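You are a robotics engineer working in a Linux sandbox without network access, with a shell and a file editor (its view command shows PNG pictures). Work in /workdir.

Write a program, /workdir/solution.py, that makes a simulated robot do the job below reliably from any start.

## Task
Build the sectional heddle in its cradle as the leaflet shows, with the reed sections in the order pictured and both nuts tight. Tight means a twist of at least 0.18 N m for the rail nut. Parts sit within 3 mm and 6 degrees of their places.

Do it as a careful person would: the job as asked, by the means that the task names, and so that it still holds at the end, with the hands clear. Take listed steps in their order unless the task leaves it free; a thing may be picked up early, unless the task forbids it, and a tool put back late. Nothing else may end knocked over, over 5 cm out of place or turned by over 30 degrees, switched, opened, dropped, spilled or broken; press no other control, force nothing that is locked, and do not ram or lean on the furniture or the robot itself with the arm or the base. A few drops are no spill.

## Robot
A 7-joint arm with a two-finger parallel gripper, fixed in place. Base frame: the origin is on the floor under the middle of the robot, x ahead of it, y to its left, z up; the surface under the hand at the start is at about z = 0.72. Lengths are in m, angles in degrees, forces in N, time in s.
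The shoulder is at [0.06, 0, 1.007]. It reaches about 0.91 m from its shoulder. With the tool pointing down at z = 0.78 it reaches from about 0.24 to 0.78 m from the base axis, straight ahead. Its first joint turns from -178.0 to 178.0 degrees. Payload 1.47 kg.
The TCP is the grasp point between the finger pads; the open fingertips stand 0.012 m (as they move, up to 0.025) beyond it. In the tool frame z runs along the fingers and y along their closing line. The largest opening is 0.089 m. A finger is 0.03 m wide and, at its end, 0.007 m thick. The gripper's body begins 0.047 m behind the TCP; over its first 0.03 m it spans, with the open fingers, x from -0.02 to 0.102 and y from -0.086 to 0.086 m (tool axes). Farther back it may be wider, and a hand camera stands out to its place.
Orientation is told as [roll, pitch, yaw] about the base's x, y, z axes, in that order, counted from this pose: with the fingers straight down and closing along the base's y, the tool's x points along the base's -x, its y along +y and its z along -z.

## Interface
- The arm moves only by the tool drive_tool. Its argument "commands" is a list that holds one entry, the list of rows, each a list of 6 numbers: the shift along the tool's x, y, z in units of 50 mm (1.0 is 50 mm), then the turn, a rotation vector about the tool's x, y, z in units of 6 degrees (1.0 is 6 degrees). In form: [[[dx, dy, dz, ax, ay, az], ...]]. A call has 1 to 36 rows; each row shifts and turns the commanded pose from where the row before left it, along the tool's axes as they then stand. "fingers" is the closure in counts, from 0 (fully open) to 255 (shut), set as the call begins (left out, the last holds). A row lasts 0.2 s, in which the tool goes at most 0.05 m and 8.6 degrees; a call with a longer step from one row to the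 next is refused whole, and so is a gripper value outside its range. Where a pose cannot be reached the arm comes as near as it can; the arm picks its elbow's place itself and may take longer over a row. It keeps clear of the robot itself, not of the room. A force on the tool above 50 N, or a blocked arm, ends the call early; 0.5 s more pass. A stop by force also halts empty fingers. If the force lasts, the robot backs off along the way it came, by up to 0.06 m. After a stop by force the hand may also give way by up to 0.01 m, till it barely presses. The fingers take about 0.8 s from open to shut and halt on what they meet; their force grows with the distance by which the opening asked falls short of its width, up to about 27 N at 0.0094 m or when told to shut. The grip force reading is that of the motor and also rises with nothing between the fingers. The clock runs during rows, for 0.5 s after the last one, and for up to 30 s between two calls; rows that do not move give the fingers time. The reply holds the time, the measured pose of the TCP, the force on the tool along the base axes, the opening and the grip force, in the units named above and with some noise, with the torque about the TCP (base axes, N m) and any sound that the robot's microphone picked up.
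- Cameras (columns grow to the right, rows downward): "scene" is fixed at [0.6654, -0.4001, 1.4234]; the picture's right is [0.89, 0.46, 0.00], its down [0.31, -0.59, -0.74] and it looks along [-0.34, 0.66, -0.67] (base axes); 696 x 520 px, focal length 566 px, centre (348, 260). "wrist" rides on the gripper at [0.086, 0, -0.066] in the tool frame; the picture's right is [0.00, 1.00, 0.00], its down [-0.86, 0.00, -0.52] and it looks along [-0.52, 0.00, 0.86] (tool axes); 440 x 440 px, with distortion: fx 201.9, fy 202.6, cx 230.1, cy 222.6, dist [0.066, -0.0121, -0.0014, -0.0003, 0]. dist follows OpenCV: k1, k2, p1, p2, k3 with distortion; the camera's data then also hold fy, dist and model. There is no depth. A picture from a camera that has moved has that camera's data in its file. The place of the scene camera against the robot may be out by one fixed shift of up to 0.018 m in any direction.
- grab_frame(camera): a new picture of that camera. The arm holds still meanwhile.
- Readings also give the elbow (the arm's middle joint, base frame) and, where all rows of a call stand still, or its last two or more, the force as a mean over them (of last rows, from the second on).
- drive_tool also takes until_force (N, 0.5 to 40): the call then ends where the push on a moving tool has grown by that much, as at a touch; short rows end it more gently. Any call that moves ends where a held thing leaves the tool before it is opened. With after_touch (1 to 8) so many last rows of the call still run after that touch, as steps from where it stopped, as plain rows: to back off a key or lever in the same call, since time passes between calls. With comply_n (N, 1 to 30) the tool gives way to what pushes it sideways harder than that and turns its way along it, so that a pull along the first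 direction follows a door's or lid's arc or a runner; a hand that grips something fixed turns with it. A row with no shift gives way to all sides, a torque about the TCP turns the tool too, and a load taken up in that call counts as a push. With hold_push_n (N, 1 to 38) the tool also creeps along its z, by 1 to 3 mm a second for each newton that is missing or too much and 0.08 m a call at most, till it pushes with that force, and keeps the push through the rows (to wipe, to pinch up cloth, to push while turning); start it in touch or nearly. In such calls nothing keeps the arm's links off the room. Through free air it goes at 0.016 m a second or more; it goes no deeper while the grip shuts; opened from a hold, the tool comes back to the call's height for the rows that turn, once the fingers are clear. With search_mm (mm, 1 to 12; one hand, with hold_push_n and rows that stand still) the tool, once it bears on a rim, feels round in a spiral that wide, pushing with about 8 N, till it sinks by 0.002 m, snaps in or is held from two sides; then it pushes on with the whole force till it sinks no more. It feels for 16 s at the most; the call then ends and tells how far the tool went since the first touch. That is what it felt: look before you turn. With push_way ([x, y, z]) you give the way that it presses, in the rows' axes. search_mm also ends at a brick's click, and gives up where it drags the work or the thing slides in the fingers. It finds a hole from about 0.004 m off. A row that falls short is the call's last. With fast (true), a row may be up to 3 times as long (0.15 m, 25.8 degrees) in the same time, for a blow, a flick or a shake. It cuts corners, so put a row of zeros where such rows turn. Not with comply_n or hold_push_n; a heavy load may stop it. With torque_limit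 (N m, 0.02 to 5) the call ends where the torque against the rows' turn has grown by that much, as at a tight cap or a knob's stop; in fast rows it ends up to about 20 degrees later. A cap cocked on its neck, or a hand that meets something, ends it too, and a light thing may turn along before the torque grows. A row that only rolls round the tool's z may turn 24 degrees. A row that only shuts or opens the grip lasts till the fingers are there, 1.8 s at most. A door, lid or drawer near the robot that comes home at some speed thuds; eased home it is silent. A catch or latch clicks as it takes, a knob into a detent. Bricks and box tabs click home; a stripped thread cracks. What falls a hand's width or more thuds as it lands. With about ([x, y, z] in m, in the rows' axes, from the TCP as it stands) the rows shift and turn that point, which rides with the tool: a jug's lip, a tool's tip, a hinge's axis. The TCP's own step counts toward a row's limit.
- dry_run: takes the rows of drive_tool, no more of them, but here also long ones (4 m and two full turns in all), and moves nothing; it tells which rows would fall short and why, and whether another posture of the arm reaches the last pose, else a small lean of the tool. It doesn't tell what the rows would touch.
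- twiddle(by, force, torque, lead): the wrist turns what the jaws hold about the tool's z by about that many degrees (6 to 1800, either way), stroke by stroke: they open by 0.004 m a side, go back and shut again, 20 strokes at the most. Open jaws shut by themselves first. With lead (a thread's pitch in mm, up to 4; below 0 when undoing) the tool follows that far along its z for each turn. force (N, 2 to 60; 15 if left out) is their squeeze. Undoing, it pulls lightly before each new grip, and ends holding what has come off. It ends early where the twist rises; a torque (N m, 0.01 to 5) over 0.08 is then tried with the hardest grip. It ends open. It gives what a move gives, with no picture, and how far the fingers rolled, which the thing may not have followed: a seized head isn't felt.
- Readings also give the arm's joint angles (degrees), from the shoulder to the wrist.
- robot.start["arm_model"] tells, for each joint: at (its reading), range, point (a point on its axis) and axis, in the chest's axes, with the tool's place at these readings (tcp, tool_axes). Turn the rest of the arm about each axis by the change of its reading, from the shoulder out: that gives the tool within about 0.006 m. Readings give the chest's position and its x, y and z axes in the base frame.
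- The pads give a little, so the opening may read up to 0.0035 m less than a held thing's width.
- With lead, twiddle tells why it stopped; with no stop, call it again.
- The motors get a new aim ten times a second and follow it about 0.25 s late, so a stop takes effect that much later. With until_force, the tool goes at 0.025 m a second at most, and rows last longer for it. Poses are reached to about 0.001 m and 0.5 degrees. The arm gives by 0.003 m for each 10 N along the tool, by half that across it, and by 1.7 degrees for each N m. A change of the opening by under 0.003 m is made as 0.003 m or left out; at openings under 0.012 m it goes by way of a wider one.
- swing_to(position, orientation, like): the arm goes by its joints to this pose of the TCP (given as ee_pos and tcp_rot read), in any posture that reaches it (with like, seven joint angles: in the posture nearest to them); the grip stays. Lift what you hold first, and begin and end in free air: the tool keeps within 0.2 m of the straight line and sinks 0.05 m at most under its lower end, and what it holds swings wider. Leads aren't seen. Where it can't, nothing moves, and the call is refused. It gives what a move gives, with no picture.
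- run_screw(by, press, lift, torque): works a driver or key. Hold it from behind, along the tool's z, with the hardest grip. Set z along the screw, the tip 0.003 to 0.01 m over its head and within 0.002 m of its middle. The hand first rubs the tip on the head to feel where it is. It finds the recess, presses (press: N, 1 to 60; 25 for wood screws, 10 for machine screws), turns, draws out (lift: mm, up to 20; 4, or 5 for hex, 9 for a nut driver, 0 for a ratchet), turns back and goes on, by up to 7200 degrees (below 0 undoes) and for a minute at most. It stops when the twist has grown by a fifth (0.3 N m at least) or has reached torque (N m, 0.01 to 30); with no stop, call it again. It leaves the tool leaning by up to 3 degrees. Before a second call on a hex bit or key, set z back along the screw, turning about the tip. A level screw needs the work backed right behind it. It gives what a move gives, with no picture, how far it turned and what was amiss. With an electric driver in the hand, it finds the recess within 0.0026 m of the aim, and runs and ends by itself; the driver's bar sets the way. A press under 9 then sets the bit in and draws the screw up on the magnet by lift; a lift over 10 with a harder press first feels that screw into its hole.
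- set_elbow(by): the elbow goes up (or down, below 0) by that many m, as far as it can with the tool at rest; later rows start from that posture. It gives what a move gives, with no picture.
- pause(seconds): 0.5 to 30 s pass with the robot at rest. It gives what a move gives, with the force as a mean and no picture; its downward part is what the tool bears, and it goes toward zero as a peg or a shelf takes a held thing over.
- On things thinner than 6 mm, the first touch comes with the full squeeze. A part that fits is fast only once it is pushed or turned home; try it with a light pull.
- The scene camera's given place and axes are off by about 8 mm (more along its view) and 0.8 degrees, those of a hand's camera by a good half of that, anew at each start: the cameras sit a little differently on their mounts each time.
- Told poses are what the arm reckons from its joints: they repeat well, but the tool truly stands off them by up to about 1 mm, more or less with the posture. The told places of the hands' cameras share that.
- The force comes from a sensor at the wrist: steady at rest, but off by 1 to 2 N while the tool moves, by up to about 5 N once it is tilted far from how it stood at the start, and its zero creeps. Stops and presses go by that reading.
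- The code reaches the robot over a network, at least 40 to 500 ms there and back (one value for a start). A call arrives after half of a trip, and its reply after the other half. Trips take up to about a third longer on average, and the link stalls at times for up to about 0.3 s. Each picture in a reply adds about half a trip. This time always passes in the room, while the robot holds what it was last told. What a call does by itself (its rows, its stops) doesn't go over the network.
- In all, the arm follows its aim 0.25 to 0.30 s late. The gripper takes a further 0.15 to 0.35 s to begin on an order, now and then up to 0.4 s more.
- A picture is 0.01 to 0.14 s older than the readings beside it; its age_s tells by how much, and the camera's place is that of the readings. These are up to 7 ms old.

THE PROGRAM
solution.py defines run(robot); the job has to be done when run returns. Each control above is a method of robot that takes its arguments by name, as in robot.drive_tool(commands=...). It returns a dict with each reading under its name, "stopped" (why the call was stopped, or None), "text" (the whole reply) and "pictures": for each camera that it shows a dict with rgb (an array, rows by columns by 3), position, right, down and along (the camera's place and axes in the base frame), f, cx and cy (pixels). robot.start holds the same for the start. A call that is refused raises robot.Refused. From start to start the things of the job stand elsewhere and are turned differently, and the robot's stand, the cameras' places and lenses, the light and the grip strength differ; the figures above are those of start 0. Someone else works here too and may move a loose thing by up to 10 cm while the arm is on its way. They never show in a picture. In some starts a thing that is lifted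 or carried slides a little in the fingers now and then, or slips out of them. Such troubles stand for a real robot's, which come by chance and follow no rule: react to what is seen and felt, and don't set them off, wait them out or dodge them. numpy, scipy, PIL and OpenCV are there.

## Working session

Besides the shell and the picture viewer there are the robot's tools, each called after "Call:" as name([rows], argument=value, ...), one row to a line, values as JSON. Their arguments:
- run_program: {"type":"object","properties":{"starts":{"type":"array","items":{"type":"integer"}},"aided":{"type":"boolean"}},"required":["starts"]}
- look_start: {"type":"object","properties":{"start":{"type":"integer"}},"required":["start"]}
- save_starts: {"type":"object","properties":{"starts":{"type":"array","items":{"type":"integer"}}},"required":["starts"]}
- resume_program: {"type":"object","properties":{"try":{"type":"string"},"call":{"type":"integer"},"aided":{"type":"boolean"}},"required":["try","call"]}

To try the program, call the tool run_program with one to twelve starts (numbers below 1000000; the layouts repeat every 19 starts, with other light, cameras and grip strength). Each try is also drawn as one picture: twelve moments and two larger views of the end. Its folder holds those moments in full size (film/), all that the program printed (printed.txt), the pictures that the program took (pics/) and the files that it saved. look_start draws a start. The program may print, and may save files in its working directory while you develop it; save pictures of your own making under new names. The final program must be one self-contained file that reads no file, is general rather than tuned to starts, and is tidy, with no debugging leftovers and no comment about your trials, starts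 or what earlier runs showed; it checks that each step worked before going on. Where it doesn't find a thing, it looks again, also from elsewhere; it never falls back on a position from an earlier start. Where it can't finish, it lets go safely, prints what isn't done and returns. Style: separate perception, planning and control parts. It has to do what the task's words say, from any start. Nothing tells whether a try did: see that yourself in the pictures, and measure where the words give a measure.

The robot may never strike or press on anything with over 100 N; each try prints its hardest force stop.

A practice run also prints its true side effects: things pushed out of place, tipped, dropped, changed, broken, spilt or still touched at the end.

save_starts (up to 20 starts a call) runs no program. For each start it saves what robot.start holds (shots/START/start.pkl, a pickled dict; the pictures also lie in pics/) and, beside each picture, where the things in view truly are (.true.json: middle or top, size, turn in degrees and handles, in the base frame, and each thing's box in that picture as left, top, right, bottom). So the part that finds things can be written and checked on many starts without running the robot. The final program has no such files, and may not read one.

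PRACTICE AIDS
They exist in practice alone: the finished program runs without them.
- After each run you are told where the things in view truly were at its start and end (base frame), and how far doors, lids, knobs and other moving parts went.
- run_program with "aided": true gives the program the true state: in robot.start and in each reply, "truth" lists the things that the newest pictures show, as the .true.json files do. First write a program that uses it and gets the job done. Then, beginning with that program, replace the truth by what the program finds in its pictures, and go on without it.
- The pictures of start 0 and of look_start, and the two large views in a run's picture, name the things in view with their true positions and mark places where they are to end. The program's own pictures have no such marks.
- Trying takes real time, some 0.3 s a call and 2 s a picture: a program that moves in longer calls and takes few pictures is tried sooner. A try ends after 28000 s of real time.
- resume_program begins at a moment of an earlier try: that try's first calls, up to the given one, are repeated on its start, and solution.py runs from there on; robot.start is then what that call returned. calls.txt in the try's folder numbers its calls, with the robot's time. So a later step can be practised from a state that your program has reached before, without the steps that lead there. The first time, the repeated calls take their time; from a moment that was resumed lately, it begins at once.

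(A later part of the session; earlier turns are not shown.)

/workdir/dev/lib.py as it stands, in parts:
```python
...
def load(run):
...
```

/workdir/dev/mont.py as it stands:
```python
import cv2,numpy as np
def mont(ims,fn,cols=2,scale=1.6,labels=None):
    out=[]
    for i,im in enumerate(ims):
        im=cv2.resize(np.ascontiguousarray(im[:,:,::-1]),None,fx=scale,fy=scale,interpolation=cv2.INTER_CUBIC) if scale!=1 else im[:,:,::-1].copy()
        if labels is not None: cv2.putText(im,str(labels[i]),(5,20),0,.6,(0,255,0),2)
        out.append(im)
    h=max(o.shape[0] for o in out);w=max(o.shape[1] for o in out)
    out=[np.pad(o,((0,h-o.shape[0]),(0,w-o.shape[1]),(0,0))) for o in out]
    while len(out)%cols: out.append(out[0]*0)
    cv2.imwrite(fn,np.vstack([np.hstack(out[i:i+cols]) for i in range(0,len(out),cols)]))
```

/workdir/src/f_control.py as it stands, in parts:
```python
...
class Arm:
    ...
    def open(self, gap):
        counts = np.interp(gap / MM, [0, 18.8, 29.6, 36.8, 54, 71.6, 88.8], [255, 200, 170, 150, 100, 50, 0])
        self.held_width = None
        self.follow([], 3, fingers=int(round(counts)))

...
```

```bash
cd /workdir && tail -n 60 runs/024_start0/out.txt | cut -c1-220; cat dev/build.py; cat dev/x_rec.py dev/x_res.py dev/x_seed.py dev/x_drop.py dev/x_one.py
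```

```text
   elbow [70.8, 87.5, -112.9, 112.4, -100.1, -94.8, 175.6] [0.2018, 0.26, 1.0401] [0.4799, 0.104, 0.9139] 1612.0
   elbow [119.7, 69.2, -100.8, 104.3, -112.0, -94.2, 151.1] [-0.0291, 0.2597, 1.1198] [0.2136, 0.391, 0.9307]
   elbow [119.7, 69.2, -100.8, 104.3, -112.0, -94.1, 151.1] [-0.0291, 0.2597, 1.1198] [0.2135, 0.391, 0.9308] 1617.5
   confirm cradle 0.83 [-0.02 -0.33  0.01  0.   -0.01  0.01] 
   confirm grooved rail 0.53 [-0.76 -0.01  0.11 -0.03  0.02 -0.03] 
   confirm grooved rail 0.52 [ 1.11 -0.01  0.11 -0.03  0.03 -0.03] wide
   confirm red reed 0.74 [ 0.27  0.08  0.01 -0.01 -0.   -0.18] 
   confirm white reed 0.81 [ 0.45 -0.31  0.   -0.04 -0.    0.29] 
   confirm red reed 0.63 [ 0.33 -0.02  0.01  0.01  0.    0.04] 
   confirm red reed 0.63 [ 0.34 -0.03  0.01  0.01  0.   -0.04] wide
   confirm rack 0.82 [-0.88 -1.89 -0.04 -0.03  0.01  0.46] 
   confirm rack 0.95 [ 0.15 -0.19 -0.03  0.03 -0.02 -0.02] 
   confirm post 0.92 [ 0.24  0.01  0.   -0.01  0.01 -0.04] 
   confirm nut 0.94 [ 0.15 -0.06 -0.01  0.   -0.    0.  ] 
   confirm nut 0.94 [ 0.04 -0.14 -0.    0.   -0.    0.  ] 
   confirm post 0.91 [ 0.02  0.06  0.17  0.1   0.   -0.01] 
survey 501 [ 2.4  -2.   11.37 -0.21  0.25  0.35]
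[('cradle', 0, 0, 0, 0.71), ('studded rail', -1, 0, 8, 0.0), ('yellow reed', 22, 0, 19, 0.0, 9, 70), ('yellow reed', -24, 0, 19, 0.0, 9, 70), ('blue reed', -116, 0, 19, 0.0, 6, -48), ('grooved rail', -7, -142, 0, 0.97), 
white reed 1617.5 501
   grip white reed 180 180 0 [  0.     0.   107.16] to [-69.55   0.26  19.    -0.    -0.01   0.07]
   elbow [77.0, 73.6, -67.6, 26.7, -116.7, -95.2, 117.5] [0.1719, 0.2678, 1.0702] [0.2757, 0.5184, 0.8886]
   elbow [77.0, 73.6, -67.6, 26.8, -116.7, -95.2, 117.5] [0.1722, 0.268, 1.071] [0.2755, 0.5187, 0.889] 1627.2
   confirm white reed 0.71 [-1.06  0.14  0.   -0.   -0.    0.27] 
Setback: the part is not in the fingers.
508
   REFUSED drive_tool row 1 steps farther than a row can; nothing moved
Traceback (most recent call last):
  File "solution.py", line 2234, in run
    with contextlib.redirect_stdout(out): _run(rec)
                                          ~~~~^^^^^
  File "solution.py", line 2194, in run
    Builder(robot).build()
    ~~~~~~~~~~~~~~~~~~~~^^
  File "solution.py", line 2179, in build
    self.survey(variant)
    ~~~~~~~~~~~^^^^^^^^^
  File "solution.py", line 2107, in survey
    self.bench.take_stock(self.handler.tour(survey_poses(self.bench.origin, variant)))
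                          ~~~~~~~~~~~~~~~~~^^^^^^^^^^^^^^^^^^^^^^^^^^^^^^^^^^^^^^^^^^
  File "solution.py", line 1885, in tour
    self.travel(self.arm.kinematics.drawn_in(pose), rest=5)
    ~~~~~~~~~~~^^^^^^^^^^^^^^^^^^^^^^^^^^^^^^^^^^^^^^^^^^^^
  File "solution.py", line 1879, in travel
    arm.follow(self.planner.terrain().route(arm.aim, target, arm.spin_to(target), cloud, step), rest)
    ~~~~~~~~~~^^^^^^^^^^^^^^^^^^^^^^^^^^^^^^^^^^^^^^^^^^^^^^^^^^^^^^^^^^^^^^^^^^^^^^^^^^^^^^^^^^^^^^^
  File "solution.py", line 1759, in follow
    touched = self.drive([untwist(inv(a) @ b) / spreads(50, 50, 50, 6, 6, 6)
  File "solution.py", line 1743, in drive
    self.reply = self.robot.drive_tool(commands=[np.round(rows, 6).tolist()], **options)
                 ~~~~~~~~~~~~~~~~~~~~~^^^^^^^^^^^^^^^^^^^^^^^^^^^^^^^^^^^^^^^^^^^^^^^^^^
  File "solution.py", line 2220, in call
    try: r=f(**k)
           ~^^^^^
Refused: row 1 steps farther than a row can; nothing moved
import sys,glob
src=''.join(open(f).read() for f in sorted(glob.glob('/workdir/src/*.py')))
if not sys.argv[1:]: src=''.join(l for l in src.splitlines(True) if not l.rstrip().endswith('# DEV'))
src=src.rstrip()+'\n'
for extra in sys.argv[1:]:
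    src+='\n\n'+open(f'/workdir/dev/x_{extra}.py').read()
compile(src,'s','exec')
open('/workdir/solution.py','w').write(src)
print(len(src.splitlines()),'lines')
import pickle as _pk, time as _time, traceback as _tb
np.set_printoptions(precision=2,suppress=True,linewidth=220)
class _Rec:
    def __init__(s,robot):
        s._r=robot; s.start=robot.start; s.Refused=robot.Refused; s.log=[('start',{},robot.start)]
    def __getattr__(s,name):
        f=getattr(s._r,name)
        def call(**k):
            try: r=f(**k)
            except s.Refused as e:
                s.log.append((name,k,str(e))); print('   REFUSED',name,e); raise
            s.log.append((name,k,r))
            if r.get('stopped'): print('   [%d] %s stopped: %s F=%s'%(len(s.log)-1,name,r['stopped'],r.get('wrist_force')))
            return r
        return call
_run=run
def run(robot):
    rec=_Rec(robot); globals()['REC']=rec
    t=_time.process_time()
    import io,contextlib
    out=io.StringIO()
    try:
        with contextlib.redirect_stdout(out): _run(rec)
    except Exception: print(_tb.format_exc()[-600:]); out.write(_tb.format_exc())
    open('out.txt','w').write(out.getvalue())
    print(' | '.join(l[:90] for l in out.getvalue().splitlines() if l.startswith(('Setback','The hed','Not done','Fitted'))))
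    print('cpu',_time.process_time()-t,'calls',len(rec.log))
    _pk.dump(rec.log,open('log.pkl','wb'))
_MODEL={'at': [75.61, 0.76, 1.64, 106.72, -0.03, 72.56, -102.82], 'range': [[-175.0, 175.0], [-116.0, 118.0], [-175.0, 175.0], [-3.0, 181.0], [-175.0, 175.0], [-95.0, 178.0], [-175.0, 175.0]], 'point': [[0.06, 0.0, 0.0], [0.06, 0.0, 0.0], [0.061, 0.0038, 0.293], [0.0725, 0.055, 0.2923], [0.1498, 0.3963, 0.2634], [0.1498, 0.3963, 0.2634], [0.1665, 0.4704, 0.1663]], 'axis': [[0.0, 0.0, 1.0], [-0.9686, 0.2485, 0.0], [0.0033, 0.0128, 0.9999], [-0.9754, 0.2207, 0.0004], [0.2104, 0.9304, -0.3003], [-0.9754, 0.2205, -0.0002], [0.0, -0.0006, -1.0]], 'slides': [False, False, False, False, False, False, False], 'tcp': [0.1665, 0.4703, 0.0165], 'tool_axes': [[-1.0, -0.0015, 0.0], [-0.0015, 1.0, -0.0006], [0.0, -0.0006, -1.0]]}
_run0=run
class _Res:
    def __init__(s,robot):
        s._r=robot;s.Refused=robot.Refused
        s.start=dict(robot.pause(seconds=0.5));s.start['arm_model']=_MODEL;s.start['pictures']=robot.grab_frame(camera='scene')['pictures']
    def __getattr__(s,n): return getattr(s._r,n)
def run(robot): _run0(_Res(robot))
ROUNDS=25
_search=Bench.search
def _s(self,shapes,views):
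    first=not self.parts
    _search(self,shapes,views)
    if first and self.shaped(CRADLE):
        c=self.shaped(CRADLE)[0];c.pose=facing_robot(c.pose);self.origin=c.pose
        T=[t for n,k,r in REC.log if isinstance(r,dict) for t in r.get('truth',[])]
        for i in range(12):
            s=self.seats()[i];m=moved(s.pose,s.shape.middle)
            if any(s.name in t['name'] and norm(np.array(t['centre'])-m)<.004 for t in T):
                p=Part(s.name,s.shape,s.pose);p.tint=np.array(TINTS[s.name],float);p.tight=True;self.parts.append(p);print('seeded',s.name)
Bench.search=_s
import pickle as _pk2
def run(robot):
    rng=np.random.default_rng(int(abs(sum(robot.start['ee_pos']))*1e4))
    b=Builder(robot);b.find_cradle();b.survey(0);h=b.handler;arm=b.arm;cases=[]
    def drop(seat):
        for part in sorted(b.bench.loose(seat.name),key=lambda p:distance(p.pose,seat.pose)):
            plan=b.planner.fitting(part,seat,arm.aim)
            if plan: break
        else: return
        try:
            h.pick(part,plan.grip)
            target=plan.tool_at(plan.aside@shift(z=seat.guided+14*MM))
            cloud=np.vstack([hand_cloud(round(arm.gap+MM,3)),moved(part.pose,part.shape.cloud)+(0,0,5*MM)])
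            path=b.planner.terrain().route(arm.aim,target,arm.spin_to(target),cloud,.025)
            k=int(rng.uniform(.05,.8)*len(path));arm.follow(path[:k]);arm.held_width=None
            at=path[min(k+2,len(path)-1)]@part.pose
            arm.follow(path[k:k+5],2,fingers=int(np.interp(plan.grip.width/MM+5,[0,18.8,29.6,36.8],[255,200,170,150])))
        except Setback: at=arm.aim@part.pose if part.held else part.pose
        b.bench.parts.remove(part);h.hold=None;arm.held_width=None;arm.rise(max(0,.92-arm.aim[2,3]))
        arm.open(.06)
        a=len(REC.log);h.tour(survey_poses(b.bench.origin,len(cases)+1))
        cases.append(dict(name=part.name,at=at,first=a,last=len(REC.log),error=arm.hand_camera.error,origin=b.bench.origin,parts=[(p.name,p.pose,p.tint) for p in b.bench.parts]))
        _pk2.dump(cases,open('cases.pkl','wb'))
    if RAIL_ONLY: return drop(b.bench.seats()[0])
    b.fill(b.bench.seats()[0])
    chosen=set(rng.choice(6,3,replace=False)+1)
    for i in range(1,11):
        seat=b.bench.seats()[i]
        if i in chosen or i in(7,10) or (i==9 and rng.random()<.5): drop(seat)
        elif i<7:
            try: b.fill(seat)
            except Setback: h.let_go()
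_undone=Builder.undone
def _u(self):
    u=_undone(self)
    if not hasattr(self,'n0'): self.n0=len(u)
    return [] if len(u)<self.n0 and all(p.standing for p in self.bench.loose()) else u
Builder.undone=_u
Builder.inspect=lambda self:[]
```

```bash
cd /workdir && grep -v "confirm\|   hold" runs/024_start0/out.txt | cut -c1-200 | head -150
```

```text
   elbow [38.3, 15.3, -32.9, 106.8, 9.6, 60.5, -48.4] [0.1719, 0.052, 1.278] [0.5834, 0.0769, 0.9292]
   elbow [38.3, 15.3, -32.9, 106.8, 9.6, 60.5, -48.4] [0.1719, 0.052, 1.278] [0.5834, 0.0769, 0.9293] 719.8
   elbow [56.6, 21.3, -53.2, 111.4, 7.8, 45.5, 42.0] [0.1699, 0.09, 1.269] [0.6207, 0.0441, 0.9203]
   elbow [49.0, 18.3, -44.3, 111.4, 1.8, 45.2, 46.1] [0.171, 0.0719, 1.2732] [0.6208, 0.0442, 0.9203] 726.8
   elbow [39.6, 24.8, -30.6, 98.0, 27.4, 74.4, 39.5] [0.203, 0.0841, 1.2541] [0.553, 0.18, 0.9013]
   elbow [23.9, 22.3, -11.6, 98.6, 19.9, 71.7, 44.5] [0.21, 0.055, 1.2589] [0.5528, 0.1801, 0.9005] 732.1
seeded studded rail
seeded yellow reed
seeded yellow reed
seeded blue reed
leaflet 0.13874507029266503 88 101
survey 31 [ 2.4  -2.   11.37 -0.21  0.25  0.35]
[('cradle', 0, 0, 0, 0.71), ('studded rail', 0, 0, 8, 0.0), ('yellow reed', 23, 0, 19, 0.0, 9, 70), ('yellow reed', -23, 0, 19, 0.0, 9, 70), ('blue reed', -115, 0, 19, 0.0, 6, -48), ('grooved rail', -
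blue reed 746.3 31
fallen [133.36 -53.39   4.08  77.77 -53.77 -53.85]
drag [-110.    0.   -0.]
   [35] drive_tool stopped: stopped in row 10: the force on the tool changed by as much as was asked; the commanded pose now lies on the row's line, as far along as the tool got F=[-0.7, 0.3, 1.4]
Setback: the blue reed had to be dragged clear.
39
   elbow [37.7, 10.8, -33.2, 117.4, -8.2, 44.1, 55.8] [0.1551, 0.0371, 1.2869] [0.5959, 0.0205, 0.9195]
   elbow [37.7, 10.8, -33.2, 117.4, -8.2, 44.1, 55.8] [0.1551, 0.0371, 1.2869] [0.5959, 0.0205, 0.9195] 842.8
survey 66 [ 2.4  -2.   11.37 -0.21  0.25  0.35]
[('cradle', 0, 0, 0, 0.71), ('studded rail', 0, 0, 8, 0.0), ('yellow reed', 23, 0, 19, 0.0, 9, 70), ('yellow reed', -23, 0, 19, 0.0, 9, 70), ('blue reed', -115, 0, 19, 0.0, 6, -48), ('grooved rail', -
blue reed 861.0 66
fallen [ 21.86 -52.97   4.05  77.69 -54.03 -54.07]
   grip blue reed 20 90 45 [-0.   25.16 99.45] to [-265.1  -134.59    2.77    0.02   -0.06   -0.03]
   closed 0.0444 [-0.15 -0.15 -0.49 -0.11  0.37 -0.22]
   miss [-0.66  0.57 -0.34  0.01  0.5   0.03]
   miss [-0.   -0.76 -0.26  0.01  0.49  0.03]
   miss [ 0.27  0.05  0.79 -0.01  0.5   0.03]
   left [ 0.16 -0.09  7.41  0.24  0.23  0.16] [-1.4, 0.3, 0.7] [-0.02, -0.1, 0.11]
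   [86] drive_tool stopped: stopped in row 3: the force on the tool changed by as much as was asked; the commanded pose now lies on the row's line, as far along as the tool got F=[-0.6, 0.6, 1.2]
   left [0.18 0.49 0.25 0.39 0.2  0.13] [-0.6, 0.6, 1.2] [-0.01, -0.13, 0.09]
   shows blue reed 0.5 [-0.05 -0.05  0.24  0.17  0.07 -0.  ] 
   shows blue reed 0.5 [0.   0.01 0.25 0.12 0.08 0.  ] wide
blue reed 932.9 91
   grip blue reed 180 180 0 [  0.     0.   107.16] to [115.   0.  19.  -0.   0.  -0.]
   closed 0.008 [ 0.38  0.   -0.47 -0.07  0.12 -0.12]
   miss [ 0.5  -0.01  0.57  0.13  0.04  0.22]
   miss [ 0.12  0.08 -0.04  0.13  0.06 -0.3 ]
   left [ 0.04 -0.09  7.35  0.13  0.06 -0.28] [-0.6, 0.8, 0.4] [-0.09, -0.07, -0.02]
   [109] drive_tool stopped: stopped in row 3: the force on the tool changed by as much as was asked; the commanded pose now lies on the row's line, as far along as the tool got F=[-0.6, 0.5, 0.9]
   left [ 0.02  0.12 -0.33 -0.07  0.05 -0.27] [-0.6, 0.5, 0.9] [-0.06, -0.04, -0.02]
   shows blue reed 0.82 [-0.42 -0.33 -0.02  0.39  0.    0.17] 
white reed 977.1 114
fallen [ 73.18  44.35  11.68  56.23 -86.39 -77.05]
   grip white reed 165 90 -32 [-0.  26.1 55.7] to [264.82 -60.03   3.37   0.    -0.06  -0.01]
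   closed 0.0444 [ 0.44 -0.96 -0.84 -0.04 -0.13 -0.04]
   miss [-0.16  0.14  0.12  0.27 -0.14 -0.03]
   left [-0.44  0.23  6.99  0.04 -0.18  0.03] [-0.8, 0.8, 0.1] [-0.07, 0.0, -0.17]
   [130] drive_tool stopped: stopped in row 3: the force on the tool changed by as much as was asked; the commanded pose now lies on the row's line, as far along as the tool got F=[-0.7, 1.0, 0.8]
   left [ 0.4   0.41  0.57  0.01 -0.69 -1.25] [-0.7, 1.0, 0.8] [-0.01, -0.01, -0.14]
   shows white reed 0.56 [-0.12  0.37 -0.04  0.07  0.22  0.28] 
   shows white reed 0.47 [-0.37 -1.83 -0.02 -1.23 -0.06  0.23] wide
white reed 1016.8 135
   grip white reed -180 180 0 [  0.     0.   107.16] to [68.45  0.44 19.01 -0.   -0.01  0.07]
Setback: the white reed is not where it was.
138
survey 164 [ 2.4  -2.   11.37 -0.21  0.25  0.35]
[('cradle', 0, 0, 0, 0.71), ('studded rail', -1, 0, 8, 0.0), ('yellow reed', 22, 0, 19, 0.0, 9, 70), ('yellow reed', -24, 0, 19, 0.0, 9, 70), ('blue reed', -116, 0, 19, 0.0, 6, -48), ('grooved rail', 
white reed 1086.7 164
fallen [ 359.47  -87.96    4.02   24.38 -113.94 -113.97]
   grip white reed 114 90 12 [-0.   24.22 18.58] to [360. -48.   4.  90.  -0.  -0.]
   closed 0.0444 [ 0.3   0.36 -0.52  0.16  0.18 -0.13]
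   [177] drive_tool stopped: stopped in row 6: the force on the tool changed by as much as was asked; the commanded pose now lies on the row's line, as far along as the tool got F=[-0.9, 0.4, 1.6]
   shows white reed 0.69 [ 0.55  0.13 -0.35 -0.4  -0.09 -0.01] 
white reed 1155.0 182
fallen [360. -48.   4.  90.  -0.  -0.]
   grip white reed 90 90 52 [ -0.    24.17 102.77] to [264.78 -59.6    3.31   0.03  -0.02  -0.  ]
   closed 0.0444 [ 0.53  0.52  0.53  0.31 -0.17 -0.2 ]
   miss [21.84  9.27 14.54 21.7  -0.96 -0.06]
   miss [20.03  8.04 13.77 21.2  -0.79 -0.09]
   miss [18.41  6.07 12.09 20.54 -1.18 -0.1 ]
   miss [16.64  4.85 12.13 19.81 -1.43  0.01]
   miss [14.4   3.26 10.83 19.29 -1.23  0.02]
   miss [12.73  1.7  10.59 18.71 -1.59  0.1 ]
   left [13.14  1.   17.98 18.73 -1.6   0.14] [-1.0, 0.5, 1.2] [0.0, -0.15, 0.02]
   miss [12.98  1.14  0.32 18.69 -1.57  0.04]
   miss [11.71 -0.12 -0.37 17.73 -1.77  0.39]
   miss [ 9.29 -1.83 -0.79 17.25 -1.56  0.4 ]
   miss [ 8.48 -3.49 -0.52 16.58 -1.86  0.45]
   miss [ 7.51 -3.49 -0.03 16.64 -1.89  0.41]
   miss [ 5.9  -4.94 -0.16 16.13 -1.65  0.89]
   [220] drive_tool stopped: stopped in row 3: the force on the tool changed by as much as was asked; the commanded pose now lies on the row's line, as far along as the tool got F=[-0.5, 0.2, 0.6]
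   left [ 5.94 -4.81 15.   16.18 -1.5   0.8 ] [-0.5, 0.2, 0.6] [0.02, -0.06, 0.01]
   miss [ 3.92 -4.73  1.03 16.16 -1.5   0.7 ]
   miss [ 4.88 -4.97  1.   16.02 -1.98  0.74]
   miss [ 3.41 -5.98  1.03 16.   -1.98  0.77]
   miss [ 3.45 -5.89  0.92 16.01 -1.96  0.8 ]
   miss [ 2.35 -6.41  0.44 15.55 -1.87  0.59]
   miss [ 2.39 -6.37  0.52 15.55 -1.88  0.56]
   [234] drive_tool stopped: stopped in row 4: the force on the tool changed by as much as was asked; the commanded pose now lies on the row's line, as far along as the tool got F=[-0.6, 0.0, 0.8]
   left [ 3.83 -5.14 14.98 15.86 -2.11  0.47] [-0.6, 0.0, 0.8] [0.07, -0.1, 0.0]
   miss [ 5.47 -5.06  0.98 15.86 -2.12  0.47]
   miss [ 4.1  -6.16  0.49 15.39 -1.93  0.4 ]
   miss [ 4.17 -6.14  0.49 15.39 -1.95  0.38]
   miss [ 4.24 -6.63  0.9  15.24 -2.44  0.46]
   miss [ 4.26 -6.69  0.99 15.24 -2.44  0.51]
   miss [ 4.25 -6.68  0.98 15.24 -2.42  0.51]
   [248] drive_tool stopped: stopped in row 4: the force on the tool changed by as much as was asked; the commanded pose now lies on the row's line, as far along as the tool got F=[-0.6, 0.4, 0.7]
   left [ 2.22 -7.34 15.16 15.24 -2.6   0.59] [-0.6, 0.4, 0.7] [0.01, -0.1, 0.02]
   miss [ 2.43 -9.01  0.37 15.23 -2.69  0.66]
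   miss [ 2.38 -8.97  0.45 15.23 -2.62  0.63]
   miss [  1.61 -10.42   1.46  14.6   -3.     0.68]
   miss [  0.62 -10.15   1.45  14.61  -2.94   0.6 ]
   miss [ -1.4  -12.07   1.79  14.12  -2.55   0.5 ]
   miss [ -1.57 -12.38   2.49  14.07  -2.76   0.9 ]
   [262] drive_tool stopped: stopped in row 4: the force on the tool changed by as much as was asked; the commanded pose now lies on the row's line, as far along as the tool got F=[-0.5, 0.4, 1.1]
   left [ -1.4  -11.17  14.96  14.    -2.91   1.  ] [-0.5, 0.4, 1.1] [0.03, -0.05, 0.01]
   miss [-1.48 -9.3   1.06 14.01 -2.82  1.1 ]
   miss [ -2.93 -10.14   1.99  13.99  -2.57   1.12]
   miss [ -2.86 -10.55   1.67  13.55  -2.61   1.27]
   miss [ -3.69 -11.54   2.71  13.41  -2.92   1.36]
   miss [ -4.6  -12.35   3.29  12.92  -2.83   1.45]
   miss [ -5.03 -13.48   4.34  12.9   -2.89   1.65]
   [276] drive_tool stopped: stopped in row 4: the force on the tool changed by as much as was asked; the commanded pose now lies on the row's line, as far along as the tool got F=[-1.0, 0.5, 1.2]
   left [ -4.75 -15.21  14.92  12.92  -3.     1.74] [-1.0, 0.5, 1.2] [-0.01, -0.1, 0.05]
   miss [ -5.37 -15.08   0.64  12.93  -2.84   1.06]
   miss [ -5.3  -14.95   1.84  12.92  -2.87   1.03]
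   miss [ -6.95 -16.05   2.5   12.45  -2.68   0.92]
   miss [ -7.08 -16.36   3.27  12.46  -2.65   0.92]
   miss [ -7.34 -17.04   4.08  12.28  -3.2    1.01]
   miss [ -8.27 -16.85   4.85  12.3   -3.19   1.05]
   [290] drive_tool stopped: stopped in row 4: the force on the tool changed by as much as was asked; the commanded pose now lies on the row's line, as far along as the tool got F=[-0.7, 0.4, 1.6]
   left [ -8.22 -17.34  14.75  12.3   -3.21   1.8 ] [-0.7, 0.4, 1.6] [-0.02, -0.08, 0.04]
   miss [ -7.87 -17.03   1.4   12.36  -3.15   2.45]
   miss [ -7.87 -17.24   2.51  12.36  -3.15   2.41]
   miss [ -8.9  -18.11   3.35  11.9   -3.     2.34]
   miss [ -9.81 -17.96   4.    11.87  -2.94   2.22]
   miss [ -9.21 -18.78   4.56  11.71  -3.39   2.33]
   miss [-10.52 -19.26   5.67  11.69  -3.29   2.26]
   [304] drive_tool stopped: stopped in row 4: the force on the tool changed by as much as was asked; the commanded pose now lies on the row's line, as far along as the tool got F=[-0.4, 0.2, 1.5]
   left [ -9.7  -19.26  14.7   11.67  -3.45   1.68] [-0.4, 0.2, 1.5] [0.0, -0.03, 0.01]
   miss [-12.34 -21.33   1.62  11.69  -3.46   1.67]
   miss [-11.86 -20.67   1.95  11.68  -3.57   1.6 ]
   miss [-12.71 -21.03   3.32  11.2   -3.33   1.63]
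   miss [-13.51 -20.77   4.1   11.21  -3.42   1.69]
   miss [-13.41 -21.73   5.22  11.21  -3.29   1.65]
   miss [-13.26 -21.65   5.97  11.05  -3.91   1.89]
   left [-10.8  -20.45  15.01  10.96  -3.95   1.79] [-0.1, -0.5, 4.7] [-0.07, -0.05, 0.01]
   miss [ -9.46 -18.45   0.    11.05  -3.76   1.81]
   miss [ -9.38 -18.7    1.09  11.07  -3.67   1.75]
   miss [-10.36 -18.22   1.91  11.05  -3.8    1.79]
   miss [-10.91 -19.42   3.43  10.56  -3.74   1.84]
   miss [-11.89 -18.91   4.43  10.57  -3.75   1.78]
   miss [-11.72 -19.13   5.18  10.59  -3.75   1.86]
   left [-14.61 -18.44  15.86  11.42  -3.57   1.77] [-0.7, 0.3, 4.9] [-0.02, -0.03, 0.02]
   miss [-16.26 -16.77  -0.86  11.47  -3.57   1.78]
   miss [-16.03 -15.65   0.31  11.48  -3.55   1.7 ]
   miss [-16.27 -16.47   1.63  11.47  -3.56   1.7 ]
```

```bash
cd /workdir && cat dev/lib.py dev/ed.py dev/t_rp.py dev/replay.py; ls dev runs
```

```text
import sys,glob,pickle,json,os,time
sys.path.insert(0,'/workdir/dev')
from mont import mont
exec(compile(''.join(open(f).read() for f in sorted(glob.glob('/workdir/src/*.py'))),'/workdir/dev/_all.py','exec'))
open('/workdir/dev/_all.py','w').write(''.join(open(f).read() for f in sorted(glob.glob('/workdir/src/*.py'))))
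np.set_printoptions(precision=2,suppress=True,linewidth=200)
def draw(view,parts,s=2,allparts=None,crop=None):
    im=cv2.resize(view.rgb,None,fx=s,fy=s,interpolation=cv2.INTER_CUBIC)
    for p in parts:
        for o in outlines(p,[view],allparts or parts):
            px,n,_=o.drawn();off,c=o.measure(1.)
            for q,f,k,w in zip(px,off,c,o.weights):
                col=(0,255,0) if abs(f)<.5 and k>2 else (0,200,255) if abs(f)<1 and k>2 else (255,0,255)
                cv2.circle(im,tuple(((q+.5)*s-.5).round().astype(int).tolist()),1 if s>2 else 0,col,-1)
    if crop is not None: im=im[crop[1]*s:crop[3]*s,crop[0]*s:crop[2]*s]
    return im
def pv(T): 
    v=untwist(T);return np.r_[v[:3]*1000,v[3:]/DEG]
def truth(start):
    L=[]
    for c in ['scene','wrist']:
        L+=[((t['name'],tuple(t['centre'])),t) for t in json.load(open(f'/workdir/shots/{start}/pics/000_{c}.true.json'))['things']]
    return list(dict(L).values())
class Fake: pass
def load(run):
    L=pickle.load(open(f'/workdir/runs/{run}/log.pkl','rb'));r=Fake();r.start=L[0][2];arm=Arm(r);V={}
    for i,(n,k,rep) in enumerate(L):
        if isinstance(rep,str): continue
        if n=='grab_frame':
            c=k['camera'];V[i]=View(rep['pictures'][c],arm.hand_camera if c=='wrist' else arm.room_camera,arm.gap,arm.pose)
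        elif 'ee_pos' in rep: arm.reply=rep
    return arm,L,V
def sub(f,a,b,n=1):
    f='/workdir/src/'+{'a':'a_head','b':'b_models','c':'c_vision','d':'d_scene','e':'e_plan','f':'f_control','g':'g_job'}[f]+'.py'
    s=open(f).read(); assert s.count(a)>=1,(f,a); open(f,'w').write(s.replace(a,b) if n==0 else s.replace(a,b,n))
def between(f,a,b,new):
    f='/workdir/src/'+{'a':'a_head','b':'b_models','c':'c_vision','d':'d_scene','e':'e_plan','f':'f_control','g':'g_job'}[f]+'.py'
    s=open(f).read(); i=s.index(a); j=s.index(b,i) if b else len(s); open(f,'w').write(s[:i]+new+s[j:])
from replay import *
run=sys.argv[1];crop=[int(a) for a in sys.argv[2].split(',')];idx=[int(a) for a in sys.argv[3:]];ims=[]
L=pickle.load(open(f"/workdir/runs/{run}/log.pkl","rb"));idx=[next(j for j in range(i,len(L)) if L[j][0]=="grab_frame") for i in idx];del L
s=max(1,min(int(1500/min(len(idx),4)/(crop[2]-crop[0])),int(1100/(crop[3]-crop[1]))))
def hook(i,b,G):
    if i in idx:
        ims.append(draw(G,b.views[i],b.bench.parts,s,crop=crop))
        if b.handler and b.handler.hold: print(i,b.handler.hold.part.name,G["untwist"](b.handler.hold.part.pose@G['TOOL_DOWN'])/G['spreads'](1,1,1,1,1,1),file=sys.stderr)
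replay(run,max(idx),hook)
while len(ims)>4 and len(ims)%4: ims.append(ims[0]*0)
cv2.imwrite('/workdir/v/v.png',np.vstack([np.hstack(ims[k:k+4]) for k in range(0,len(ims),4)])[...,::-1])
import pickle,sys,io,contextlib,copy,numpy as np,cv2,os
class Stop(BaseException): pass
class Replay:
    class Refused(Exception): pass
    def __init__(s,L,until,hook=None): s.L=L;s.i=0;s.start=L[0][2];s.until=until;s.log=[0];s.hook=hook
    def __getattr__(s,name):
        def call(**k):
            if s.hook: s.hook(s.i)
            s.i+=1;s.log.append(0)
            if s.i>s.until or s.i>=len(s.L): raise Stop
            n,kk,r=s.L[s.i]
            assert n==name,(s.i,n,name)
            if isinstance(r,str): raise s.Refused(r)
            return r
        return call
def replay(run,until,hook=None,src=None,quiet=True,patch=None):
    """runs the run's own solution on its log; returns (globals, builder)"""
    code=open(src or f'/workdir/runs/{run}/solution.py').read().split('import pickle as _pk')[0]
    G={'__name__':'sol'};exec(compile(code,src or f'/workdir/runs/{run}/solution.py','exec'),G)
    np.set_printoptions(precision=2,suppress=True,linewidth=220)
    L=pickle.load(open(f'/workdir/runs/{run}/log.pkl','rb'))
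    r=Replay(L,until);G['REC']=r
    if patch: patch(G)
    b=G['Builder'](r)
    look=b.arm.look;b.views={}
    def look2(*a,**k):
        v=look(*a,**k);b.views[r.i]=v;return v
    b.arm.look=look2
    r.hook=(lambda i:hook(i,b,G)) if hook else None
    try:
        with contextlib.redirect_stdout(io.StringIO() if quiet else sys.stdout): b.build()
    except Stop: pass
    return G,b
def draw(G,view,parts,s=2,allparts=None,crop=None):
    im=cv2.resize(view.rgb,None,fx=s,fy=s,interpolation=cv2.INTER_CUBIC)
    for p in parts:
        for o in G['outlines'](p,[view],allparts or parts):
            px,n,_=o.drawn();off,c=o.measure(1.)
            for q,f,k,w in zip(px,off,c,o.weights):
                col=(0,255,0) if abs(f)<.5 and k>2 else (0,200,255) if abs(f)<1 and k>2 else (255,0,255)
                cv2.circle(im,tuple(((q+.5)*s-.5).round().astype(int).tolist()),2 if s>5 else 1 if s>2 else 0,col,-1)
    if crop is not None: im=im[crop[1]*s:crop[3]*s,crop[0]*s:crop[2]*s]
    return im
dev:
C_015_start25_170.pkl
C_019_start5_54.pkl
P_013_start0_0.pkl
P_013_start0_1.pkl
P_013_start0_2.pkl
P_013_start0_3.pkl
P_013_start0_4.pkl
P_013_start3_0.pkl
P_013_start3_1.pkl
P_013_start3_2.pkl
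P_013_start3_3.pkl
P_013_start3_4.pkl
P_013_start3_5.pkl
P_013_start5_0.pkl
P_013_start5_1.pkl
P_013_start5_2.pkl
P_013_start5_3.pkl
P_013_start5_4.pkl
P_013_start5_5.pkl
P_013_start8_0.pkl
P_013_start8_1.pkl
P_013_start8_2.pkl
P_013_start8_3.pkl
P_013_start8_4.pkl
P_014_start2_0.pkl
P_014_start5_0.pkl
P_014_start7_0.pkl
P_014_start8_0.pkl
W_022_start20.pkl
W_022_start25.pkl
W_022_start27.pkl
W_022_start32.pkl
W_022_start34.pkl
W_022_start35.pkl
_all.py
ba0.py
base0.py
brief.sh
build.py
cases.py
dims.py
ed.py
leaf.py
lib.py
mont.py
rect0.py
replay.py
show.sh
t_case.py
t_col.py
t_corr.py
t_cradle.py
t_det.py
t_drift.py
t_drop.py
t_fall.py
t_flip.py
t_flip2.py
t_flip3.py
t_hand.py
t_hold.py
t_inh.py
t_leaf.py
t_map.py
t_mot.py
t_nut.py
t_nut2.py
t_off.py
t_plan.py
t_reach.py
t_reed.py
t_rp.py
t_slide.py
t_slips.py
t_stock.py
t_tilt.py
t_tint.py
t_torque.py
t_v.py
t_weak.py
t_weak2.py
t_why.py
vol.py
x_all.py
x_drag.py
x_drop.py
x_one.py
x_railonly.py
x_rec.py
x_res.py
x_seed.py
x_survey.py
x_tw.py

runs:
002_start9
003_start0
004_start0
005_start0
006_start0
007_start1
007_start12
007_start18
007_start3
008_start3
009_start3
010_start3
011_start12
011_start18
011_start2
012_start1
012_start2
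012_start4
012_start5
012_start6
012_start7
013_start0
013_start3
013_start5
013_start8
014_start0
014_start2
014_start3
014_start5
014_start7
014_start8
015_start20
015_start22
015_start25
015_start27
015_start29
015_start30
015_start32
015_start33
015_start34
015_start35
016_start35
017_start35
018_start5
019_start5
020_start5
021_start20
022_start20
022_start25
022_start27
022_start30
022_start32
022_start34
022_start35
023_start38
023_start39
023_start40
023_start41
023_start42
023_start43
023_start45
023_start47
023_start50
023_start52
023_start55
023_start56
024_start0
```

```bash
cd /workdir && cat > dev/t_log.py <<'E'
import pickle,sys,numpy as np
L=pickle.load(open(f'/workdir/runs/{sys.argv[1]}/log.pkl','rb'))
for i in range(int(sys.argv[2]),min(len(L),int(sys.argv[3])+1)):
    n,k,r=L[i]
    if n=='grab_frame': continue
    if isinstance(r,str): print(i,n,r,np.round(k.get('commands',[[0]])[0][:2],2).tolist());continue
    print(i,n,len(k['commands'][0]) if 'commands' in k else '',{a:b for a,b in k.items() if a!='commands'},r['ee_pos'],r['tcp_rot'],r['joint angles'],r['finger_gap'],(r['stopped'] or '')[:30], *([r['text'][:int(sys.argv[4])]] if sys.argv[4:] else []))
E
python3 dev/t_log.py 024_start0 126 138; python3 dev/t_log.py 024_start0 180 200; python3 dev/t_log.py 024_start0 500 520; python3 dev/t_log.py 024_start0 190 193 700
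```

```text
126 drive_tool 6 {} [0.5429, 0.0564, 0.7972] [0.8, 58.7, -134.9] [6.0, 17.5, -13.6, 140.8, 114.5, 50.3, -154.7] 0.0444 
128 drive_tool 4 {'until_force': 5} [0.5427, 0.0566, 0.7857] [0.8, 58.7, -134.9] [5.8, 19.7, -13.5, 140.3, 115.8, 51.4, -156.4] 0.0444 
130 drive_tool 3 {'until_force': 6} [0.543, 0.0566, 0.779] [0.7, 58.8, -134.9] [5.7, 21.0, -13.4, 139.9, 116.4, 52.1, -157.3] 0.0444 stopped in row 3: the force on
132 drive_tool 3 {'fingers': 117} [0.5431, 0.0565, 0.779] [0.8, 58.8, -134.9] [5.7, 21.0, -13.4, 139.9, 116.4, 52.1, -157.3] 0.0484 
133 drive_tool 10 {} [0.5428, 0.0567, 0.8231] [0.7, 58.8, -134.9] [6.4, 12.6, -13.6, 142.0, 111.6, 48.0, -150.8] 0.0484 
135 drive_tool 3 {'fingers': 191} [0.5429, 0.0567, 0.8243] [0.8, 58.9, -134.8] [6.4, 12.4, -13.6, 142.0, 111.5, 48.1, -150.8] 0.0444 
136 drive_tool 31 {} [0.5622, 0.0753, 0.876] [-0.4, 0.1, -44.8] [20.2, 13.7, -12.2, 115.8, 3.5, 51.2, -129.1] 0.0444 
138 drive_tool 3 {'fingers': 128} [0.5622, 0.0753, 0.876] [-0.4, 0.1, -44.8] [20.2, 13.7, -12.2, 115.8, 3.5, 51.2, -129.1] 0.0444 
180 drive_tool 10 {} [0.6254, 0.003, 0.7938] [0.1, 12.4, 44.9] [44.9, 53.6, -55.9, 91.5, 36.3, 67.1, 116.0] 0.0572 
182 drive_tool 3 {'fingers': 89} [0.6253, 0.003, 0.7937] [0.1, 12.4, 44.9] [44.9, 53.6, -55.9, 91.5, 36.3, 67.1, 116.0] 0.0572 
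183 drive_tool 36 {} [0.5655, -0.0572, 0.793] [-0.7, 52.3, -135.6] [-11.2, 48.3, -26.1, 113.8, -85.0, -67.6, 27.9] 0.0572 
185 drive_tool 5 {} [0.5664, -0.0562, 0.7831] [-0.1, 51.7, -134.6] [-11.2, 49.6, -25.7, 113.1, -84.7, -67.1, 27.1] 0.0572 
186 drive_tool 8 {'until_force': 6} [0.5666, -0.0567, 0.7481] [-0.1, 51.7, -134.6] [-12.8, 54.9, -23.6, 111.4, -81.7, -66.9, 23.1] 0.0572 
187 drive_tool 5 {'fingers': 255} [0.5668, -0.0564, 0.7481] [-0.1, 51.7, -134.6] [-12.8, 54.9, -23.6, 111.3, -81.7, -66.9, 23.2] 0.0444 
189 drive_tool 9 {} [0.5663, -0.0563, 0.7776] [-0.1, 51.7, -134.6] [-11.9, 50.2, -24.9, 113.0, -84.4, -66.7, 26.3] 0.0444 
191 drive_tool 20 {} [0.5766, 0.0533, 0.8623] [0.1, -14.5, -135.4] [19.6, 72.1, -48.1, 32.7, -145.6, -94.7, 131.2] 0.0444 
193 drive_tool 8 {} [0.5752, 0.0544, 0.8613] [0.1, -15.3, -135.2] [16.3, 72.9, -36.1, 27.2, -156.3, -95.7, 135.8] 0.0444 
194 drive_tool 10 {} [0.5729, 0.0557, 0.8598] [0.4, -16.0, -135.2] [17.5, 71.6, -35.0, 30.3, -158.2, -94.4, 136.0] 0.0444 
196 drive_tool 9 {} [0.5715, 0.0566, 0.8592] [0.3, -16.5, -135.2] [17.2, 72.6, -35.2, 28.6, -158.0, -95.5, 136.3] 0.0444 
198 drive_tool 8 {} [0.569, 0.0577, 0.858] [0.6, -17.1, -135.3] [18.7, 71.0, -35.4, 32.4, -158.8, -94.0, 136.1] 0.0444 
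200 drive_tool 8 {} [0.5681, 0.0594, 0.8581] [0.9, -17.9, -135.4] [17.6, 71.6, -29.9, 30.1, -164.0, -94.8, 138.5] 0.0444 
501 drive_tool 3 {'fingers': 191} [0.2135, 0.391, 0.9308] [-0.5, 0.9, -138.6] [119.7, 69.2, -100.8, 104.3, -112.0, -94.1, 151.1] 0.0224 
502 drive_tool 20 {} [0.2757, 0.5184, 0.8886] [-0.4, 0.3, -65.2] [77.0, 73.6, -67.6, 26.7, -116.7, -95.2, 117.5] 0.0224 
503 set_elbow  {'by': 0.3} [0.2755, 0.5187, 0.889] [-0.3, 0.3, -65.2] [77.0, 73.6, -67.6, 26.8, -116.7, -95.2, 117.5] 0.0224 
505 drive_tool 8 {} [0.2763, 0.5197, 0.8894] [0.1, 0.3, -64.5] [77.9, 73.3, -68.3, 28.3, -116.5, -94.7, 116.2] 0.0224 
506 drive_tool 17 {'until_force': 6} [0.277, 0.52, 0.8899] [0.0, 0.8, -64.0] [78.7, 72.6, -68.2, 30.7, -116.6, -93.9, 114.4] 0.0224 
507 drive_tool 5 {'fingers': 255} [0.2771, 0.52, 0.8898] [0.1, 0.8, -64.0] [78.7, 72.6, -68.2, 30.7, -116.6, -93.9, 114.4] 0.0 
508 drive_tool 3 {'fingers': 197} [0.2771, 0.52, 0.8898] [0.1, 0.8, -64.0] [78.7, 72.6, -68.2, 30.7, -116.6, -93.9, 114.4] 0.02 
509 drive_tool 5 {} [0.2771, 0.5194, 0.9045] [0.6, 0.9, -64.0] [77.8, 72.0, -69.0, 28.1, -116.2, -95.4, 115.6] 0.02 
510 drive_tool 36 {} [0.241, 0.5114, 0.9072] [0.3, 3.9, 50.9] [77.3, 67.4, -41.4, 28.2, -141.5, -94.4, 8.2] 0.02 
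511 drive_tool row 1 steps farther than a row can; nothing moved [[0.64, 0.66, -0.14, 3.07, 0.5, -24.09], [-0.05, -0.01, -0.01, 0.23, 0.05, -1.22]]
191 drive_tool 20 {} [0.5766, 0.0533, 0.8623] [0.1, -14.5, -135.4] [19.6, 72.1, -48.1, 32.7, -145.6, -94.7, 131.2] 0.0444  time: 1179.7
ee_pos: [0.5766, 0.0533, 0.8623]
tcp_rot: [0.1, -14.5, -135.4]
wrist_force: [-0.7, 0.6, 0.6]
ft_torque: [-0.04, -0.1, 0.01]
finger_gap: 0.0444
grip_force: 26.3
joint angles: [19.6, 72.1, -48.1, 32.7, -145.6, -94.7, 131.2]
elbow: [0.346, 0.0601, 1.0641]
out of reach, approached as far as the arm can: row 12 (row 12: joint 6 at its end (1 is at the shoulder); short by 0.005 m and 3.0 degrees)
joints allow a turn about the tool's z of: [40.0, -310.0]
chest position: [0.0, 0.0001, 1.007]
chest axes: [[1.0, 0.0001, 0.0], [-0.0001, 1.0, 0.0], [0.0, 0.0, 1.0]]
193 drive_tool 8 {} [0.5752, 0.0544, 0.8613] [0.1, -15.3, -135.2] [16.3, 72.9, -36.1, 27.2, -156.3, -95.7, 135.8] 0.0444  time: 1181.4
ee_pos: [0.5752, 0.0544, 0.8613]
tcp_rot: [0.1, -15.3, -135.2]
wrist_force: [-0.7, 0.6, 0.8]
ft_torque: [-0.03, -0.1, 0.01]
finger_gap: 0.0444
grip_force: 26.6
joint angles: [16.3, 72.9, -36.1, 27.2, -156.3, -95.7, 135.8]
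elbow: [0.349, 0.052, 1.0528]
out of reach, approached as far as the arm can: row 2 (row 2: joint 5, 6 at its end (1 is at the shoulder); short by 0.005 m and 3.0 degrees)
joints allow a turn about the tool's z of: [40.0, -310.0]
chest position: [0.0, 0.0001, 1.007]
chest axes: [[1.0, 0.0, 0.0], [0.0, 1.0, 0.0], [0.0, 0.0, 1.0]]
```

```bash
cd /workdir && cat > dev/t_pics.py <<'E'
import pickle,sys,numpy as np,cv2
L=pickle.load(open(f'/workdir/runs/{sys.argv[1]}/log.pkl','rb'))
ims=[]
for i in range(int(sys.argv[2]),int(sys.argv[3])+1):
    n,k,r=L[i]
    if n=='grab_frame' and 'wrist' in r['pictures']:
        im=np.array(r['pictures']['wrist']['rgb'],np.uint8)[...,::-1].copy();cv2.putText(im,str(i),(5,20),0,.7,(0,0,255),2);ims.append(im)
ims=ims[::1+(len(ims)-1)//8]
while len(ims)>4 and len(ims)%4: ims.append(ims[0]*0)
cv2.imwrite('/workdir/v/v.png',np.vstack([np.hstack(ims[k:k+4]) for k in range(0,len(ims),4)]))
E
python3 dev/t_pics.py 024_start0 126 138
```

```text
(no output)
```

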